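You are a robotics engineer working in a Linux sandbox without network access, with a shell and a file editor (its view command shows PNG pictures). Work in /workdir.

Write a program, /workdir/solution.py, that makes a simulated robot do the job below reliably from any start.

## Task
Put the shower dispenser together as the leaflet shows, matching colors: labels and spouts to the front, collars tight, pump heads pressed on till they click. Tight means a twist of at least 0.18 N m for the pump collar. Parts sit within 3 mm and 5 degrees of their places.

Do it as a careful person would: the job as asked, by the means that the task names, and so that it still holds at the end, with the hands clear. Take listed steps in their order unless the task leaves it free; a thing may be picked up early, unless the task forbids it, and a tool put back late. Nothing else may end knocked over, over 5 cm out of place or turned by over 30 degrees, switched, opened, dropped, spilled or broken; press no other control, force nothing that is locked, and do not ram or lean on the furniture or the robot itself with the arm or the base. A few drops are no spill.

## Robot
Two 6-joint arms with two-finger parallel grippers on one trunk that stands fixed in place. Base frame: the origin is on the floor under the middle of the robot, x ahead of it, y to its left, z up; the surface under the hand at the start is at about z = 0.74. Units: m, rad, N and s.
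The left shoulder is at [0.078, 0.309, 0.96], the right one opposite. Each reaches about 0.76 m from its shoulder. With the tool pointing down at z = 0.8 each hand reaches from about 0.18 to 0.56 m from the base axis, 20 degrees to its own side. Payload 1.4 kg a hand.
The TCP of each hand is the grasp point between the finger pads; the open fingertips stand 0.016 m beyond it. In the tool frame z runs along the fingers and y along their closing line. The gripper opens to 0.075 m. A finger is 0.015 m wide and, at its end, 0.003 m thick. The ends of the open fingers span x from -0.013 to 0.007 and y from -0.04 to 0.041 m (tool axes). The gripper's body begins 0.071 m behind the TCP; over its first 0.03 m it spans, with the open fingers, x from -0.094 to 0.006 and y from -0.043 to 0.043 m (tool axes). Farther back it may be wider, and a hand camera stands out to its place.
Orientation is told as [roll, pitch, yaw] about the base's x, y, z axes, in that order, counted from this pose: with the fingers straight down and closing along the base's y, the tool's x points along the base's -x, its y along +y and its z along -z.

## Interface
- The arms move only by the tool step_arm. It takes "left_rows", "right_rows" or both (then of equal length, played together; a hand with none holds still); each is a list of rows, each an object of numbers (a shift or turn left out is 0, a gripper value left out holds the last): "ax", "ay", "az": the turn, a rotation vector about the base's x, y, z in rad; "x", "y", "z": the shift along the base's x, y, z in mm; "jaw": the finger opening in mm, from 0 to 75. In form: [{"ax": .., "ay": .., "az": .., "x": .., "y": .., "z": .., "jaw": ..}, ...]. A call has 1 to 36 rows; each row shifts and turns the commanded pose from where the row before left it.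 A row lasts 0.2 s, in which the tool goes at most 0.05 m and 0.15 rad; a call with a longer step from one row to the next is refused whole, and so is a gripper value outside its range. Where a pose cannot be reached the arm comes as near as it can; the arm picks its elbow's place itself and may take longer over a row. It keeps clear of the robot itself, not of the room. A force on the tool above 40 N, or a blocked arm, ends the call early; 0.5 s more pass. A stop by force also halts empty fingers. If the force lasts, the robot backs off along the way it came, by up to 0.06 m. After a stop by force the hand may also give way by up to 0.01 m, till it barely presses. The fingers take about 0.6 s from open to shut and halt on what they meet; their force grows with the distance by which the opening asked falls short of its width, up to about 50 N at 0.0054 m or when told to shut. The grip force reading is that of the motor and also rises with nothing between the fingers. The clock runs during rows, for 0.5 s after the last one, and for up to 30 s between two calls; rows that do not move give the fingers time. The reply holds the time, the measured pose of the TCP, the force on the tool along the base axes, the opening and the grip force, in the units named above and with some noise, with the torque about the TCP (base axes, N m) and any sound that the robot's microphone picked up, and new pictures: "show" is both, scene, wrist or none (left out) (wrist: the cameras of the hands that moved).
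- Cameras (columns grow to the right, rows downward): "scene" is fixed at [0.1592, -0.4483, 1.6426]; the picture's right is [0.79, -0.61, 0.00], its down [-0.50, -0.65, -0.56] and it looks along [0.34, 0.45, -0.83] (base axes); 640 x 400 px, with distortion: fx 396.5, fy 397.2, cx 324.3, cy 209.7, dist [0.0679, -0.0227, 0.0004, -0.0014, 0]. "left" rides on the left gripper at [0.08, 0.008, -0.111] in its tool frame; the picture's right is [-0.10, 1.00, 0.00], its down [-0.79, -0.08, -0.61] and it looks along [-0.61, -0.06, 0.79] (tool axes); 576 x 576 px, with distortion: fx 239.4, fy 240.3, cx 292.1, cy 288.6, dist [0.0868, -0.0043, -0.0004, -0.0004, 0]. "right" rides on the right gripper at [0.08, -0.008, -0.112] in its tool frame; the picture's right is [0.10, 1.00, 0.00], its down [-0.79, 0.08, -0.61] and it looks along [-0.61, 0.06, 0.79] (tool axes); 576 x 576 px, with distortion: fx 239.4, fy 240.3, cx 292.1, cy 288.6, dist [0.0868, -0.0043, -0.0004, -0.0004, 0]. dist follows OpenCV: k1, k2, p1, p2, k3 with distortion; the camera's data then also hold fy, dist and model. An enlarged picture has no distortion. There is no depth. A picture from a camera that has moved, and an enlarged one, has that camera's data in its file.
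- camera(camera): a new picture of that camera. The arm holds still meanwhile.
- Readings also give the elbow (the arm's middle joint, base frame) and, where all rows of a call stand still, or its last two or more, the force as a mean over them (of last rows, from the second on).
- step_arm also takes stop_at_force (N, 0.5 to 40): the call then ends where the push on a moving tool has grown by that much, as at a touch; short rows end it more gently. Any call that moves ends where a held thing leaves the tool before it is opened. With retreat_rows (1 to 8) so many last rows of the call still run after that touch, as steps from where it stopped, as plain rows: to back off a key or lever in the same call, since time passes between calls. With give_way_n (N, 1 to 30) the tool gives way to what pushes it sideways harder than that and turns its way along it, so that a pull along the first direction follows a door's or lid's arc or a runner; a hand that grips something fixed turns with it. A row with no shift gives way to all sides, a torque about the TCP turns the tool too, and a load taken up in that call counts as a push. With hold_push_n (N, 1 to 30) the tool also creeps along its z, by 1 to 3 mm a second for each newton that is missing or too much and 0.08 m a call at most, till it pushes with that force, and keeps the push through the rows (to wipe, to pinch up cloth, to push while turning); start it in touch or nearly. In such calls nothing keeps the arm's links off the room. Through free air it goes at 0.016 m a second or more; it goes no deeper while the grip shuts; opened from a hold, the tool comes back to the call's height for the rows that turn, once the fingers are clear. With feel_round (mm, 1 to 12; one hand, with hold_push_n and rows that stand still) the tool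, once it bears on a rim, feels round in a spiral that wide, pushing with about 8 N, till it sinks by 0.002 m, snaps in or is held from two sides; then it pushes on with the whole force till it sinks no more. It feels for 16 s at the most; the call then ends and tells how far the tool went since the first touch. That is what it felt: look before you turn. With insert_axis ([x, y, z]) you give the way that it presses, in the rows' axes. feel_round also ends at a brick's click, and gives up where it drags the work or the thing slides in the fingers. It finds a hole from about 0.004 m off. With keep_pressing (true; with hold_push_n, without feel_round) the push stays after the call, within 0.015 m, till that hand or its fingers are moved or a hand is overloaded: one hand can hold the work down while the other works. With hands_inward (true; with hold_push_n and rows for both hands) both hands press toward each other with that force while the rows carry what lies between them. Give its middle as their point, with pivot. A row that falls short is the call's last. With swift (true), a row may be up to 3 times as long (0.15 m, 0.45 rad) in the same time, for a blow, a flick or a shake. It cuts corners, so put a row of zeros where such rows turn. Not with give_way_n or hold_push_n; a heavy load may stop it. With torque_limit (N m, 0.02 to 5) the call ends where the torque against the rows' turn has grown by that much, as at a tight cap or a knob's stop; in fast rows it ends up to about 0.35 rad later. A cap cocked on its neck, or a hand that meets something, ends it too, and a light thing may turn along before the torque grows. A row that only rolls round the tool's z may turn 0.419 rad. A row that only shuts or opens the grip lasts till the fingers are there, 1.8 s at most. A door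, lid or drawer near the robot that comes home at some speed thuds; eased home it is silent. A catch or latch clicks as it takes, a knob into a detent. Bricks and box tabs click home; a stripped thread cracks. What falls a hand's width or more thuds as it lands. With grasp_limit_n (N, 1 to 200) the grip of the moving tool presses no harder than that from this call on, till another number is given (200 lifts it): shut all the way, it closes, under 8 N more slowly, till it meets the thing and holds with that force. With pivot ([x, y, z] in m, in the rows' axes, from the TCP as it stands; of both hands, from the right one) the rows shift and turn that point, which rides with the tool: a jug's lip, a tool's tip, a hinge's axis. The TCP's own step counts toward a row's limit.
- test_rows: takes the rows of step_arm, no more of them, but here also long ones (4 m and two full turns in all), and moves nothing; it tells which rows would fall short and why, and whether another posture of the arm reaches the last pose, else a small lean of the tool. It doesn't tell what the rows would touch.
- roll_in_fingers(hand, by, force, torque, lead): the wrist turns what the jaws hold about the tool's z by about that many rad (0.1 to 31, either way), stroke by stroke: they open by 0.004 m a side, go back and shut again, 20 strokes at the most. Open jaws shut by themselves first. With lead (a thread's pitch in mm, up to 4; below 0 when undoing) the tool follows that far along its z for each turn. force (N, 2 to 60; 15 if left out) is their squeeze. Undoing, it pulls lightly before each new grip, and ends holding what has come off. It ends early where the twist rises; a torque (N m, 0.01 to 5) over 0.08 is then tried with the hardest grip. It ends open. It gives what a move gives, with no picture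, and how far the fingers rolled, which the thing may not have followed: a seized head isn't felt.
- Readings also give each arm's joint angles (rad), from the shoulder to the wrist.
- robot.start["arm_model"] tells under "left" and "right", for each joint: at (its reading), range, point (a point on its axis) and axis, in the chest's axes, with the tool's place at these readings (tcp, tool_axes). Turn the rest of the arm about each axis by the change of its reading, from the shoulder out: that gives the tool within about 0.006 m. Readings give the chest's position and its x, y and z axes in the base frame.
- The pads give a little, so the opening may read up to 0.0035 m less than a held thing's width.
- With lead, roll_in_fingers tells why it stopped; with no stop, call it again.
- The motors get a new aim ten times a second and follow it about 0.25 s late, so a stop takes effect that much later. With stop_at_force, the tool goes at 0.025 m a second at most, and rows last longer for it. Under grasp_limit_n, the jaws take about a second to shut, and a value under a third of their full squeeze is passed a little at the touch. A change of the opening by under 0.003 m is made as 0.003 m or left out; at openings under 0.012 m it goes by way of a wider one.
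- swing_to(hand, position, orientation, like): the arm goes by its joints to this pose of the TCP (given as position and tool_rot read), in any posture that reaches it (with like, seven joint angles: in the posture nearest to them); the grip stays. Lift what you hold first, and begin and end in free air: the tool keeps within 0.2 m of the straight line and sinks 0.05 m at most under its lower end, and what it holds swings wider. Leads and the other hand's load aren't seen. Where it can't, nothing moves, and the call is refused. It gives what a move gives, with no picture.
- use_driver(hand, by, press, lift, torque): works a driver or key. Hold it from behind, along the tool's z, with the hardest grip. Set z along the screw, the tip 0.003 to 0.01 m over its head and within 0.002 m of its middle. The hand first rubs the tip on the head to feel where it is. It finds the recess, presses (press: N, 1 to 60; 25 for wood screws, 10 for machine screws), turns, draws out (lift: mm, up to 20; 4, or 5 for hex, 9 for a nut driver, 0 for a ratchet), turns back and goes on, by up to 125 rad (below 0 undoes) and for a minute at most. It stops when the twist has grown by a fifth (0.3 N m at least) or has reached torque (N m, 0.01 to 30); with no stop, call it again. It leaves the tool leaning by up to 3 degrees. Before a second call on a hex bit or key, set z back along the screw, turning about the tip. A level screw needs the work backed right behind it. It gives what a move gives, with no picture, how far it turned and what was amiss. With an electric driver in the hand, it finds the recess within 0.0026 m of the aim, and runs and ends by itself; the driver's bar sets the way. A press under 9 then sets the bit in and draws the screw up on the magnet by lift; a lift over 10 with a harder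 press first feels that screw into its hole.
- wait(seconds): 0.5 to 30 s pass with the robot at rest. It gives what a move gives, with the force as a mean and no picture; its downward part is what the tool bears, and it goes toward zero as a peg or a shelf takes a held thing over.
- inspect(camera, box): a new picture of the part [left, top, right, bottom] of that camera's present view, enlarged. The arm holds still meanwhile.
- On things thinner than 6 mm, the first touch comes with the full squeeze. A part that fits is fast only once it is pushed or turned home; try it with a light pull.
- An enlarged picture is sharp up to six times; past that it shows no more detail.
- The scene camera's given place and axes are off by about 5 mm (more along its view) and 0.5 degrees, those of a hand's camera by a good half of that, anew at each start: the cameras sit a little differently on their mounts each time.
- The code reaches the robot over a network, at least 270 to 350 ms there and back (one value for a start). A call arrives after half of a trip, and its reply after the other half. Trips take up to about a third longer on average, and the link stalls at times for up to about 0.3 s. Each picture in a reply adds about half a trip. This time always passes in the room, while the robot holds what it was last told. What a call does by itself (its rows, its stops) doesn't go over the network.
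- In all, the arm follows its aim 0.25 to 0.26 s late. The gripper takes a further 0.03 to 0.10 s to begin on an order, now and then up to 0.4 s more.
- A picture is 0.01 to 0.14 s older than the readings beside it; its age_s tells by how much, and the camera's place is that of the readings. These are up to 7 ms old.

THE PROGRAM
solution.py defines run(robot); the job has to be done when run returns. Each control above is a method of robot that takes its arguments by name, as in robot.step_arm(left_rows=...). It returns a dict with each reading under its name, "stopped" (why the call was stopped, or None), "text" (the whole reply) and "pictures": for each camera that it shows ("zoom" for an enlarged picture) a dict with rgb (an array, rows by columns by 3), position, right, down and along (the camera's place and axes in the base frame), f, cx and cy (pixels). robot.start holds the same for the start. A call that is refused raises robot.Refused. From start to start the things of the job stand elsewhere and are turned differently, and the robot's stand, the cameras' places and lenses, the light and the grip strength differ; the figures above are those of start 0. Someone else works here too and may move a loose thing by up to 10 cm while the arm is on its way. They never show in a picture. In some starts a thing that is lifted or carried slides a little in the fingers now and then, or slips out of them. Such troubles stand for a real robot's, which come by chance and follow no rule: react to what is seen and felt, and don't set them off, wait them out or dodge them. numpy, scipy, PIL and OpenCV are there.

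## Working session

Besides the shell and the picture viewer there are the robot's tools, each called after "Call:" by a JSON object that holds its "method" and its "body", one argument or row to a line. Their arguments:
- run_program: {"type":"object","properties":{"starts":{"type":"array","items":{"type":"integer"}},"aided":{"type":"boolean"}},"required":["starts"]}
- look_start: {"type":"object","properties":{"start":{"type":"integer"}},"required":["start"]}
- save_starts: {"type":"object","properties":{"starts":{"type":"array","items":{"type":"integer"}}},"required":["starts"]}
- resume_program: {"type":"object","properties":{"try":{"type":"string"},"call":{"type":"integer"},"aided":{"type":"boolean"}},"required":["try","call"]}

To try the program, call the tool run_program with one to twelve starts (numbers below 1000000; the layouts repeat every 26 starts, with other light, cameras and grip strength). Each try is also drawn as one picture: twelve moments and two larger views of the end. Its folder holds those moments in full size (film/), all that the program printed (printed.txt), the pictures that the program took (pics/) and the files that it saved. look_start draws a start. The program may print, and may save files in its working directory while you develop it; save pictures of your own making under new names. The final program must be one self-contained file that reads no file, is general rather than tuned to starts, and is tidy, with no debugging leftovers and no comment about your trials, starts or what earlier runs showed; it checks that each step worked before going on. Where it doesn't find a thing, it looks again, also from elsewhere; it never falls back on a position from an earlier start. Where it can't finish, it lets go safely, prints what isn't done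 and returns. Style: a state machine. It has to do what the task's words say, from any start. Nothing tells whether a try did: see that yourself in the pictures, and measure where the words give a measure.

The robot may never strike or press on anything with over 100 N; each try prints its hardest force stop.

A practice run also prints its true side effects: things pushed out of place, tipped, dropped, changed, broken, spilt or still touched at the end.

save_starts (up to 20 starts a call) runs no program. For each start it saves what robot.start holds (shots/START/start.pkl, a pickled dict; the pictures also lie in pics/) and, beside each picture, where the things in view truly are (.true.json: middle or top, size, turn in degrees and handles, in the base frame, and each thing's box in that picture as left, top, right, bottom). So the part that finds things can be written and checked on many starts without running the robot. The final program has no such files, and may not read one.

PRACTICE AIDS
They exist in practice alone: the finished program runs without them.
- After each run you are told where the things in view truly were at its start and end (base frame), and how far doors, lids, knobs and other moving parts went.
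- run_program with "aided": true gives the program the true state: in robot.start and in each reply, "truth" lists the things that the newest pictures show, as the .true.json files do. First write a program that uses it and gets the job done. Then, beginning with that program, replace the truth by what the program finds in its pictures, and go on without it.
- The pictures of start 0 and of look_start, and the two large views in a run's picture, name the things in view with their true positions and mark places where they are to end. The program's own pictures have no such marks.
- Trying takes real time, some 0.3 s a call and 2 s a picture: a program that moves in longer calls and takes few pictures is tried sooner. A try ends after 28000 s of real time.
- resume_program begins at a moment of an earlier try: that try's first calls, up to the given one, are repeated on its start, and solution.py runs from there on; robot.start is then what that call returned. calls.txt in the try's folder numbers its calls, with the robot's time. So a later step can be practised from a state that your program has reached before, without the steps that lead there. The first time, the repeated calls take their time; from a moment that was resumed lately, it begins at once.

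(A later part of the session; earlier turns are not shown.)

View /workdir/v/a.png

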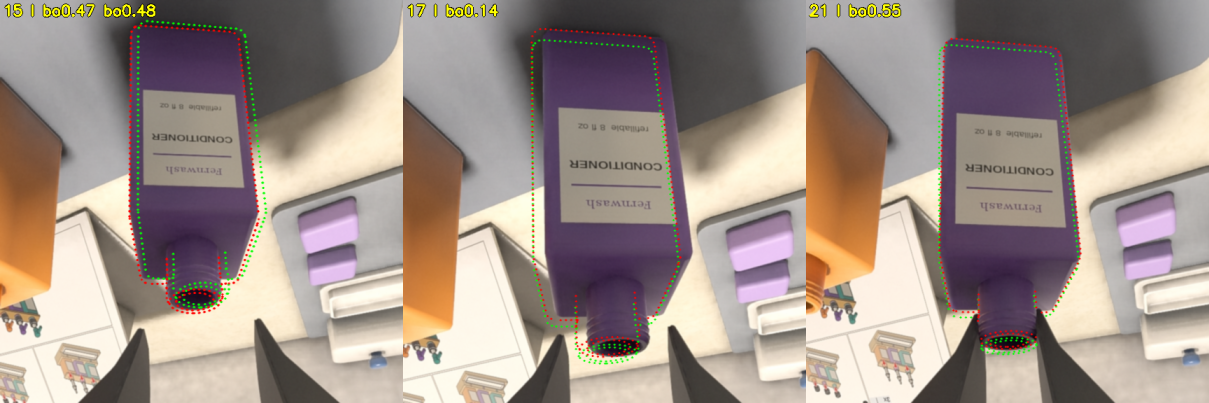

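```bash
cd /workdir && ls && wc -l src/*.py dev/*.py && cat build.sh && cat solution.py
```

```text
E006.pkl
armdata.pkl
build.sh
cams006.pkl
dev
err007.pkl
err007b.pkl
errD.pkl
kin0.py
mont.py
ov.py
pics
rack006.pkl
runs
shots
solution.py
src
start0
t.py
t2.py
t3.py
t4.py
t5.py
t6.py
t7.py
t8.py
v
   150 src/a_geometry.py
   157 src/b_shapes.py
   246 src/c_vision.py
   111 src/d_belief.py
   115 src/e_arm.py
    93 src/f_parts.py
   181 src/g_world.py
   255 src/h_planner.py
   130 src/i_driver.py
   304 src/j_job.py
   106 dev/calib.py
    55 dev/dbg.py
    62 dev/harness.py
    66 dev/kin.py
  1742 dev/main.py
   134 dev/mesh.py
   142 dev/mock.py
    35 dev/rec.py
    49 dev/simple.py
    26 dev/tools.py
  4159 total
#!/bin/bash
# joins the sources into dev/main.py (the self-contained program)
cat /workdir/src/[a-z]_*.py > /workdir/dev/main.py
import sys,os;sys.path.insert(0,'/workdir/dev')
from harness import *
START=int(os.getcwd().split('start')[-1])
def tr(robot,key,near):
    c=[t for t in robot.last.get('truth',[]) if key in t['name']]
    return min(c,key=lambda t:length(np.array(t['centre'])-near)) if c else None
def status(job,robot,log,arm,key,near,tag):
    r=job.driver.reply;t=tr(robot,key,near);h=arm.name
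    extra=[l for l in r['text'].split('\n') if not l.startswith(('left','right','chest','time_s'))]
    log(tag,'head %.1f z %.1f'%(np.degrees(np.arctan2(-arm.pose[0,1],arm.pose[1,1])),arm.pose[2,3]*1e3),'lead',np.degrees(arm.command-arm.link),'F',r[h+'_contact_force'],'T',r[h+'_torque'],'w %.1f g %.0f'%(arm.width*1e3,r[h+'_grasp_force']),t and (t['centre'],t['yaw'],t['tilt']),r['stopped'],extra)
    return t
def screw(job,robot,log,collar):
    d,pl,w=job.driver,job.planner,job.world
    arm,turns=pl.stroke(collar,.031);other=w.other(arm)
    def tools(): return shift(*collar.pose[:3,3]+[0,0,COLLAR_PADS])@turns
    log('stroke',arm.name,len(turns)*5,'lean',np.degrees(np.arccos(-turns[0,2,2])))
    job.view(other,collar.points,arm.side*55*DEG,30*DEG,.34,arm.joints(tools()[::3]))
    job.go(arm,arm.joints(shift(z=.035)@tools()[0]),.043)
    for a in (arm,other): job.look(a,collar.points,.03,collar.parent,collar)
    d.glide(arm,tools()[0]);job.look(other,collar.points,.03,collar.parent,collar);d.settle(arm,tools()[0],(0,0,PAD),.0015)
    c=collar.centre;tight=False
    for s in range(12):
        d.set_jaw(arm,0.,grasp_limit_n=15);t0=status(job,robot,log,arm,'collar',c,f'S{s} shut')
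        T=tools();k=0
        while k<len(T)-1 and not tight:
            path=np.vstack([arm.q,arm.joints(T[k+1:k+9])]);k+=len(path)-1
            d.bear(arm,path,[4.]*len(path),c);t=status(job,robot,log,arm,'collar',c,f'S{s} {k*5}')
            if t and t0 and s and len(path)>5:
                went=(t0['yaw']-t['yaw']+20)%90-20
                if went<0.4*5*(len(path)-1) and job.prev_ok: tight=True
                job.prev_ok=went>0.7*5*(len(path)-1)
            t0=t
        d.glide(arm,arm.pose);d.set_jaw(arm,.043)
        d.follow(arm,np.vstack([arm.q,arm.joints(T[:k][::-1])]))
        job.look(other,collar.points,.03,collar.parent,collar);log('collar at',(inverse(collar.parent.pose)@collar.pose)[:3,3]*1e3)
        if tight: break
    checkpoint(job,robot,log,'choose')
    d.set_jaw(arm,0.,grasp_limit_n=200);status(job,robot,log,arm,'collar',c,'hard shut')
    T=tools();q=arm.joints(T);fine=resample(q,np.full(len(q)-1,2))
    for k in range(1,min(len(fine),30 if START==30 else 12)):
        cm=fine[k]-arm.errors+np.where(fine[k]>fine[k-1],arm.lead[1],arm.lead[0])+arm.give_under(fine[k],np.array([0,0,-10.]),c)
        d.send(arm,cm[None]);status(job,robot,log,arm,'collar',c,f'H {k*2.5}')
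        if START!=30 and abs(d.reply[arm.name+'_torque'][2])>.5: break
    d.glide(arm,arm.pose);d.set_jaw(arm,.043);d.glide(arm,shift(z=.04)@arm.pose)
    for a in (arm,other): job.look(a,collar.points,.03,w.holder,collar.parent,collar)
    log('collar at',(inverse(collar.parent.pose)@collar.pose)[:3,3]*1e3)
def press(job,robot,log):
    d,arm,th=job.driver,job.move.arm,job.step.thing;c=th.centre;key=th.tint+' pump'
    for h in (.008,.004):
        d.glide(arm,job.target(h),pace=.004);job.miss();status(job,robot,log,arm,key,c,f'P h{h}')
    for f in (3,6,10,14,18,22,27,32):
        path=np.array([arm.q,arm.joints(job.target(job.miss()[1]-.001))])
        d.bear(arm,path,[f],th.centre);d.note(robot.wait(seconds=.5),arm) if 0 else 0;job.miss();status(job,robot,log,arm,key,c,f'P {f}')
        if 'click' in d.reply['text']: break
    d.glide(arm,arm.pose);job.miss();job.watch_joint();job.miss()
    return job.release
def run(robot):
    robot,job,state,log=start(robot);job.prev_ok=False
    while state:
        checkpoint(job,robot,log,state.__name__);name=state.__name__
        try:
            if name=='lower' and job.step.thing.kind is HEAD: state=press(job,robot,log)
            elif name=='lower' and job.step.thing.kind is COLLAR:
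                for h in (.010,.004,-.002): job.driver.glide(job.move.arm,job.target(h),pace=.005);job.miss();status(job,robot,log,job.move.arm,'collar',job.step.thing.centre,'C')
                job.watch_joint();job.miss();state=job.release
            else: state=state()
            if name=='survey':
                p=job.world.bottles[1];S=job.stages
                job.stages=(S[:3] if START==36 else [[s for s in S[1] if s.thing is p]])+[[s for s in st if s.support is p] for st in S[3:]]
            if name=='verify' and job.step.done:
                s=job.step;D=inverse(s.place)@s.thing.local;print(s.thing.name,(D[:3,3]*1e3).round(1),'%.1f'%np.degrees(np.arccos(min(1,D[2,2]))),end='; ')
                if s.thing.kind is COLLAR: screw(job,robot,log,s.thing)
        except Trouble as t:
            print('TROUBLE',robot.n,t);log('TROUBLE',t);break
```

```bash
cd /workdir && cat src/a_geometry.py src/b_shapes.py src/f_parts.py
```

```text
"""Puts the shower dispenser together.

The readings of the arms are some degrees off and their joints stick, so the program keeps one joint estimate of
the arms' errors and of all parts. Every picture corrects it by matching the parts' outlines. A state machine takes
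the parts through the leaflet's steps and checks each of them before it goes on.

Units are m, rad and N; shapes are given in mm. A pose is a 4 x 4 matrix, a twist is (shift, turn).
"""
from dataclasses import dataclass, field
from functools import lru_cache
from itertools import permutations

import cv2
import numpy as np
from scipy.spatial.transform import Rotation

MM = 1e-3
DEG = np.pi / 180
X, Y, Z = 0, 1, 2
TABLE, MAT = 0.740, 0.748


# ------------------------------------------------------------------------------------------------- rigid motions

def shift(x=0.0, y=0.0, z=0.0):
    """Translations; arrays give a stack of them."""
    T = np.tile(np.eye(4), np.broadcast(x, y, z).shape + (1, 1))
    T[..., X, 3], T[..., Y, 3], T[..., Z, 3] = x, y, z
    return T


def turn(axis, angle):
    """Rotations about a coordinate axis; an array gives a stack of them."""
    T = np.tile(np.eye(4), np.shape(angle) + (1, 1))
    a, b = (axis + 1) % 3, (axis + 2) % 3
    T[..., a, a] = T[..., b, b] = np.cos(angle)
    T[..., b, a], T[..., a, b] = np.sin(angle), -np.sin(angle)
    return T


def pose(R, p):
    T = shift(*p)
    T[:3, :3] = R
    return T


def inverse(T):
    return np.linalg.inv(T)


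def apply(T, points):
    return points @ np.swapaxes(T[..., :3, :3], -1, -2) + T[..., None, :3, 3]


def skew(v):
    return np.cross(np.eye(3), np.asarray(v)[..., None, :])


def rotvec(T):
    return Rotation.from_matrix(T[..., :3, :3]).as_rotvec()


def sweep(w):
    """Maps a twist's linear part to the shift that it gives while it turns by w."""
    a, W = max(np.linalg.norm(w), 1e-4), skew(w)
    return np.eye(3) + (1 - np.cos(a)) / a ** 2 * W + (a - np.sin(a)) / a ** 3 * W @ W


def motion(twist):
    return pose(Rotation.from_rotvec(twist[3:]).as_matrix(), sweep(twist[3:]) @ twist[:3])


def twist_of(T):
    w = rotvec(T)
    return np.r_[np.linalg.solve(sweep(w), T[:3, 3]), w]


def adjoint(T):
    R = T[:3, :3]
    return np.block([[R, skew(T[:3, 3]) @ R], [np.zeros((3, 3)), R]])


def length(v):
    return np.linalg.norm(v, axis=-1)


def unit(v):
    return v / (length(v)[..., None] + 1e-30)


def ramp(value, zero, one):
    return np.clip((value - zero) / (one - zero), 0, 1)


def spread(shifts, turns):
    """Standard deviations of a twist, from mm and degrees."""
    return np.r_[np.ones(3) * shifts * MM, np.ones(3) * turns * DEG]


# ---------------------------------------------------------------------------------------------------- kinematics

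SIDES = {'left': 1.0, 'right': -1.0}
DOWN = turn(Y, np.pi)
UPPER_ARM, FOREARM, WRIST = 0.264, np.array([0.245, 0.0, 0.06]), 0.074
TCP = np.array([0.044, 0.0, 0.1663])
ELBOW_BEND = np.arctan2(FOREARM[Z], FOREARM[X])
AXES = (Z, Y, Y, Y, X, Z)
LINKS = (np.eye(4), shift(x=0.02), shift(z=UPPER_ARM) @ turn(Y, -np.pi / 2), shift(*FOREARM) @ turn(Y, -np.pi / 2),
         shift(z=-WRIST), np.eye(4))
LOWEST = np.array([-1.9, -1.536, ELBOW_BEND + 0.2, -1.536, -1.536, -2.059])
HIGHEST = np.array([1.9, 2.059, 2.8, 1.536, 1.536, 2.059])


def chain(base, q):
    """The frames of the six joints and of the tool, for joint angles of shape (..., 6)."""
    frames = [base]
    for k, (link, axis) in enumerate(zip(LINKS, AXES)):
        frames.append(frames[-1] @ link @ turn(axis, q[..., k]))
    return np.stack(frames[1:] + [frames[-1] @ DOWN @ shift(*TCP)], -3)


def joint_twists(frames):
    """The twist that each joint gives the tool, as the columns of a matrix."""
    axes = frames[np.arange(6), :3, AXES]
    return np.c_[np.cross(frames[:6, :3, 3], axes), axes].T


def joints_for(base, tool):
    """Joint angles for tool poses. Out of reach the elbow's angle goes on falling, beyond its limit."""
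    T = inverse(base) @ tool
    wrist = T[..., :3, 3] - T[..., :3, :3] @ TCP
    yaw = np.arctan2(wrist[..., Y], wrist[..., X])
    M = turn(Z, -yaw) @ T @ DOWN
    pitch = np.arctan2(M[..., X, Z], M[..., Z, Z])
    out = np.hypot(wrist[..., X], wrist[..., Y]) - LINKS[1][X, 3] + WRIST * np.sin(pitch)
    up = wrist[..., Z] + WRIST * np.cos(pitch)
    fore = length(FOREARM)
    cosine = (out ** 2 + up ** 2 - UPPER_ARM ** 2 - fore ** 2) / (2 * UPPER_ARM * fore)
    bend = np.arccos(np.clip(cosine, -1, 1)) - np.maximum(cosine - 1, 0)
    shoulder = np.arctan2(out, up) - np.arctan2(fore * np.sin(bend), UPPER_ARM + fore * np.cos(bend))
    elbow = bend + ELBOW_BEND
    return np.stack([yaw, shoulder, elbow, pitch + np.pi - shoulder - elbow, -np.arcsin(np.clip(M[..., Y, Z], -1, 1)),
                     np.arctan2(M[..., Y, X], M[..., Y, Y])], -1)


def leaning(heading, lean):
    """The tool's orientation with a level closing line, leaning from straight down towards the heading."""
    return turn(Z, heading) @ turn(Y, -np.asarray(lean)) @ DOWN


# -------------------------------------------------------------------------------------------------------- shapes

def ring(x0, x1, y0, y1, z, r=0.0, steps=4):
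    """The counter-clockwise outline of a level rectangle with corners of radius r."""
    a = np.linspace(0, np.pi / 2, steps if r else 1) + np.arange(4)[:, None] * np.pi / 2
    x = np.array([[x1 - r], [x0 + r], [x0 + r], [x1 - r]]) + r * np.cos(a)
    y = np.array([[y1 - r], [y1 - r], [y0 + r], [y0 + r]]) + r * np.sin(a)
    return np.c_[x.ravel(), y.ravel(), np.full(a.size, z)]


def centred(x, y, z, r=0.0):
    return ring(-x, x, -y, y, z, r)


def lathe(*profile, y=0.0, steps=28):
    a = np.arange(steps) * 2 * np.pi / steps
    return [np.c_[max(r, 0.01) * np.cos(a), y + max(r, 0.01) * np.sin(a), np.full(steps, z)] for r, z in profile]


def closed(*rings):
    first, last = (0.999 * r.mean(0) + 0.001 * r for r in (rings[0], rings[-1]))
    return [first, *rings, last]


def block(x0, x1, y0, y1, z0, z1, r=0.0):
    return closed(ring(x0, x1, y0, y1, z0, r), ring(x0, x1, y0, y1, z1, r))


class Shape:
    """A surface made of lofts, each a list of equally long rings. Solids give edges and take up room, details
    give only edges, and fillers only hide what is behind them."""

    def __init__(self, solids, details=(), fillers=()):
        ends, normals, triangles = [], [], []
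        for k, loft in enumerate([*solids, *details, *fillers]):
            V = np.array(loft, float) * MM
            W = np.roll(V, -1, 1)
            N = unit(np.cross(W[1:] - V[:-1], V[1:] - W[:-1]))
            triangles += [np.stack([V[:-1], W[:-1], W[1:]], 2), np.stack([V[:-1], W[1:], V[1:]], 2)]
            if k < len(solids) + len(details):
                ends += [np.stack([V[1:-1], W[1:-1]], 2), np.stack([V[:-1], V[1:]], 2)]
                normals += [np.stack([N[:-1], N[1:]], 2), np.stack([np.roll(N, 1, 1), N], 2)]
        self.ends = np.vstack([e.reshape(-1, 2, 3) for e in ends])
        self.normals = np.vstack([n.reshape(-1, 2, 3) for n in normals])
        self.sharp = (self.normals[:, 0] * self.normals[:, 1]).sum(1) < 0.5
        t = np.vstack([t.reshape(-1, 3, 3) for t in triangles])
        self.triangles = t[length(np.cross(t[:, 1] - t[:, 0], t[:, 2] - t[:, 0])) > 2e-7]
        self.pieces = [np.vstack(loft) * MM for loft in solids]
        low, high = (np.array([f(piece, 0) for piece in self.pieces]) for f in (np.min, np.max))
        self.middles, self.halves = (low + high) / 2, (high - low) / 2
        diagonal = np.array([np.abs(p - m)[:, :2].sum(1).max() for p, m in zip(self.pieces, self.middles)])
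        self.corners = np.minimum((self.halves[:, :2].sum(1) - diagonal) / (2 - 2 ** 0.5), self.halves[:, :2].min(1))
        self.centre = (low.min(0) + high.max(0)) / 2
        self.radius = length(np.vstack(self.pieces) - self.centre).max()
        grids = [np.meshgrid(*[np.linspace(a, b, int((b - a) / 0.03) + 2) for a, b in zip(*box)])
                 for box in zip(low, high)]
        self.points = np.vstack([np.stack(g, -1).reshape(-1, 3) for g in grids])

    def distance(self, points):
        """How far points of the shape's frame are from its solids; negative inside."""
        d = np.abs(points[..., None, :] - self.middles) - self.halves
        x, y = d[..., X] + self.corners, d[..., Y] + self.corners
        side = np.hypot(np.maximum(x, 0), np.maximum(y, 0)) + np.minimum(np.maximum(x, y), 0) - self.corners
        return (np.hypot(np.maximum(side, 0), np.maximum(d[..., Z], 0))
                + np.minimum(np.maximum(side, d[..., Z]), 0)).min(-1)


PITCH, SOCKET_X, FLOOR, BLOCK_TOP = 68.0, 25.5, 8.0, 36.0
SHOULDER, NECK_TOP, FLANGE, STEM_TOP = 106.3, 129.0, 108.0, 144.0
SOCKETS = (-PITCH, 0.0, PITCH)


def holder_shape():
    half, top = 26.7, BLOCK_TOP
    solids = [[centred(61.5, 106, 0, 4), centred(62.5, 107, 0, 4), centred(62.5, 107, FLOOR, 4)],
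              [ring(-12.5, 61.5, -104, 104, FLOOR, 4), ring(-11.5, 62.5, -107, 107, FLOOR, 4),
               ring(-11.5, 62.5, -107, 107, top, 4), ring(-10.5, 61.5, -106, 106, top, 4)],
              block(-62.5, -55.2, -107, 107, FLOOR, 13), block(-55.2, -11.5, 97.3, 107, FLOOR, 13.7),
              block(-55.2, -11.5, -107, -97.3, FLOOR, 13.7)]
    sockets = [[ring(SOCKET_X - h, SOCKET_X + h, y - h, y + h, z, 2)
                for h, z in ((half + 1, top), (half, top), (half, FLOOR), (half - 1, FLOOR))] for y in SOCKETS]
    walls = [(-106, -PITCH - 27.2), (27.2 - PITCH, -27.2), (27.2, PITCH - 27.2), (PITCH + 27.2, 106)]
    fillers = [block(-61.5, 61.5, -106, 106, 0, FLOOR - 0.1), block(-10.5, SOCKET_X - 27.2, -106, 106, 1, top - 0.1),
               block(SOCKET_X + 27.2, 61.5, -106, 106, 1, top - 0.1)]
    return Shape(solids, sockets, fillers + [block(-10.5, 61.5, a, b, 1, top - 0.1) for a, b in walls])


def bottle_shape():
    body = closed(*[centred(h, h, z, r) for h, z, r in ((24.5, 0, 3.3), (25.6, 0.4, 4), (26, 1.5, 4.3), (26, 103, 4.3),
                                                        (25.2, 105.3, 4), (23.5, SHOULDER, 3.3))])
    neck = lathe((12, SHOULDER), (12, 118), (12.4, 119.5), (12.4, 127), (11.4, NECK_TOP), (8.4, NECK_TOP), (8.4, 107))
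    return Shape([body, neck])


def pump_shape():
    return Shape([lathe((0, 0), (1.3, 0), (2.5, 2.5), (2.5, 68), steps=12),
                  lathe((2.5, 68), (7.1, 78), (7.1, FLANGE)),
                  lathe((7.1, FLANGE), (11.5, FLANGE), (11.5, 111), (7, 111)),
                  lathe((7, 111), (7, 125), (6, 126), (4, 126)),
                  lathe((4, 126), (4, 142.8), (3, STEM_TOP), (0, STEM_TOP), steps=20)])


def head_shape():
    body = lathe((0, 0), (11, 0), (11, 12), (12.5, 13.5), (12.5, 21.5), (12.05, 22.55), (11, 23), (0, 23))
    spout = closed(*[ring(-4, 4, 15.5, 22.5, x, 1.5)[:, [2, 0, 1]] for x in (-45.5, -11)])
    return Shape([body, spout])


def trough_shape():
    return Shape([closed(centred(18.5, 93.5, 0, 4), centred(18.8, 93.8, 13.5, 4), centred(20.5, 95.5, 13.5, 5),
                         centred(20.5, 95.5, 15, 5), centred(18.5, 93.5, 15, 4), centred(18, 93, 2, 3.5))])


def yoke_shape():
    plate = [centred(21, 99, 0), centred(22, 100, 0), centred(22, 100, 6), centred(21, 99, 6)]
    holes = [lathe((14.6, 6), (13.6, 6), (13.6, 0), (14.6, 0), y=y) for y in SOCKETS]
    bars = [(-99.5, -PITCH - 14), (14 - PITCH, -14), (14, PITCH - 14), (PITCH + 14, 99.5)]
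    fillers = [block(-21.5, 21.5, a, b, 0.1, 5.9) for a, b in bars]
    return Shape([plate], holes, fillers + [block(a, a + 7.5, -99.5, 99.5, 0.1, 5.9) for a in (-21.5, 14)])


def rack_shape():
    return Shape([block(-20, 20, -90, 90, 111, 119), block(-20, 20, 80, 90, 0, 111), block(-20, 20, -90, -80, 0, 111)])


def collar_shape():
    return Shape([lathe((12.6, 15), (12.6, 0), (15.5, 0), (15.5, 18), (7.5, 18), (7.5, 15), (12.6, 15))])


@lru_cache(maxsize=64)
def hand_shape(jaw):
    """The fingers at an opening in mm, and the gripper's body, in the tool's frame."""
    h = jaw / 2
    cuts = ((-61, -91.3, 5.2, 3, 33), (-31.1, -48.1, 5.2, 2.3, 15.8), (-11, -28.9, 5.2, 0.7, 7.7),
            (11.9, -9.3, 7.4, 0, 1.9), (14.9, -4.5, 4.9, 0, 2))
    shape = Shape([closed(*[ring(a, b, h + inner, h + outer, z) for z, a, b, inner, outer in cuts]),
                   closed(*[ring(a, b, -h - outer, -h - inner, z) for z, a, b, inner, outer in cuts])],
                  fillers=[block(-94, 8, -38 - h, 38 + h, -100, -57), block(-75, -13, -31, 31, -200, -100)])
    shape.sharp[:] = False
    return shape


FINGER_BALLS = np.array([(x, y, z, r) for xs, y, z, r in (
    ((3.5, -2), 1, 13.5, 2.5), ((3.5, -5, -12), 2, 4, 3), ((2.5, -10, -22), 4, -8, 4), ((0, -16, -32), 7, -22, 6.5),
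    ((-3, -25, -48), 11, -38, 10), ((-9, -33, -56, -78), 17, -58, 16)) for x in xs]) * MM
BODY_BALLS = np.array([(x, y, -82, 17) for x in (-9, -44, -79) for y in (-28, 0, 28)] + [
    (-44, 0, -110, 33), (-44, 0, -140, 33), (-44, 0, -166, 45), (20, 2, -118, 7), (55, 5, -120, 7),
    (88, 8.5, -122.5, 17)]) * MM
TIPS, FINGERS = 16, 2 * len(FINGER_BALLS)


def hand_balls(jaw, side):
    """Balls (x, y, z, radius) that fill a hand, from the fingertips back."""
    finger = FINGER_BALLS + [0, jaw / 2, 0, 0]
    return np.vstack([np.stack([finger, finger * [1, -1, 1, 1]], 1).reshape(-1, 4), BODY_BALLS * [1, side, 1, 1]])


# ----------------------------------------------------------------------------------------------------- the parts

PAD = 6 * MM
STAIRS = np.array([12, 7, 3, 0, 0, 0]) * MM
ALL_ROUND = np.arange(0, 360, 10)


def grips(point, headings, leans, width, merit=0.0):
    """Tool poses in a part's frame that have the pads at a point, the widths they close on, and their merits."""
    heading, lean = (a.ravel() * DEG for a in np.meshgrid(headings, leans))
    tools = shift(*np.array(point) * MM) @ leaning(heading, lean) @ shift(z=-PAD)
    return tools, np.full(len(tools), width * MM), np.full(len(tools), merit)


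@dataclass
class Rest:
    """A way to lie on the table: the pose at yaw 0, the yaws to try in a search and how well the pose then holds."""
    pose: np.ndarray
    yaws: np.ndarray
    sigma: np.ndarray


def standing(yaws=(0,), height=0.0, sigma=(0.4, 0.25)):
    return Rest(shift(z=height * MM), np.array(yaws) * DEG, spread([60, 60, sigma[0]], [sigma[1], sigma[1], 8]))


def lying(height, tilt=90, sigma=(6, 6)):
    return Rest(shift(z=height * MM) @ turn(Y, tilt * DEG), np.arange(0, 360, 15) * DEG,
                spread([60, 60, sigma[0]], [sigma[1], sigma[1], 8]))


@dataclass(eq=False)
class Kind:
    """A kind of part."""
    shape: Shape
    size: float                     # of the spot that it makes in a picture
    support: float                  # the share of its outline that a picture has to show
    rests: list                     # the ways in which it may lie, upright first
    holds: list = field(default_factory=list)       # sets of grips, the best first
    yaws: tuple = (0,)              # at which it may be put in its place
    heights: tuple = (0,)           # over its place, in mm, at which it is lined up on the way down
    tolerance: float = 1.0          # how well it has to be lined up, in mm
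    lift: float = 0.05              # how far it is lifted straight up
    aside: float = 0.0              # how far it keeps to the front till it is nearly down, in mm

    def __post_init__(self):
        self.entry = self.heights[0] * MM + STAIRS[0]
        if self.holds:
            self.grips, self.widths, self.merits = (np.concatenate(column) for column in zip(*self.holds))
            self.usual = np.nonzero((self.merits == 0) & (self.grips[:, Z, Z] < -0.6))[0][::3]


UPRIGHT, ANY_LEAN = np.arange(-12, 80, 6), np.arange(-135, 180, 7.5)
SQUARE, FULL_TURN = (0, 90, 180, 270), range(0, 360, 20)
HOLDER = Kind(holder_shape(), 0.12, 0.42, [standing(range(-40, 41, 8), sigma=(0.2, 0.05))])
RACK = Kind(rack_shape(), 0.07, 0.38, [standing(range(-24, 25, 8), sigma=(0.2, 0.05))])
TROUGH = Kind(trough_shape(), 0.06, 0.3, [standing(range(0, 180, 6))],
              [grips((x, 0, 18.5), (90, 270), UPRIGHT, 2) for x in (-19.5, 19.5)], (0, 180), (31,), 1.2, aside=4.5)
BOTTLE = Kind(bottle_shape(), 0.07, 0.4, [standing(range(0, 90, 10), sigma=(4, 3)), lying(26, sigma=(6, 5)),
                                          lying(14, 72)],
              [grips((0, 0, 123), ALL_ROUND, ANY_LEAN, 24)]
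              + [grips((0, 0, z), SQUARE, ANY_LEAN, 52, -0.7) for z in (30, 55, 85)], (0,), (31,), 0.9)
YOKE = Kind(yoke_shape(), 0.06, 0.42, [standing(range(0, 180, 6), 12, (3, 0.4))],
            [grips((0, 0, 9), (90, 270), UPRIGHT, 44)], (0, 180), (26,), 0.9)
PUMP = Kind(pump_shape(), 0.025, 0.25, [lying(2.5, 85, (3, 2))],
            [grips((0, 0, 126), ALL_ROUND, UPRIGHT, 14), grips((0, 0, 93), ALL_ROUND, ANY_LEAN, 14, -3)],
            FULL_TURN, (112, 42), 1.4, 0.125)
COLLAR = Kind(collar_shape(), 0.03, 0.24, [standing()], [grips((0, 0, 15), ALL_ROUND, UPRIGHT, 31)], FULL_TURN,
              (52, 16), 0.9)
HEAD = Kind(head_shape(), 0.028, 0.42, [standing(range(0, 360, 15))],
            [grips((0, 0, 19), [h for h in ALL_ROUND if abs(np.cos(h * DEG)) > 0.6], UPRIGHT, 25)], (0,), (13,), 0.7)


class Thing(Frame):
    def __init__(self, belief, name, kind, tint):
        super().__init__(belief, Room, np.eye(4), spread(1, 1))
        self.name, self.kind, self.shape, self.tint = name, kind, kind.shape, tint
        self.known = False
        self.label = np.zeros(4)

    @property
    def points(self):
        return apply(self.pose, self.shape.points)

    @property
    def centre(self):
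        return apply(self.pose, self.shape.centre[None])[0]

    @property
    def tilt(self):
        return np.arccos(np.clip(self.pose[Z, Z], -1, 1))
```

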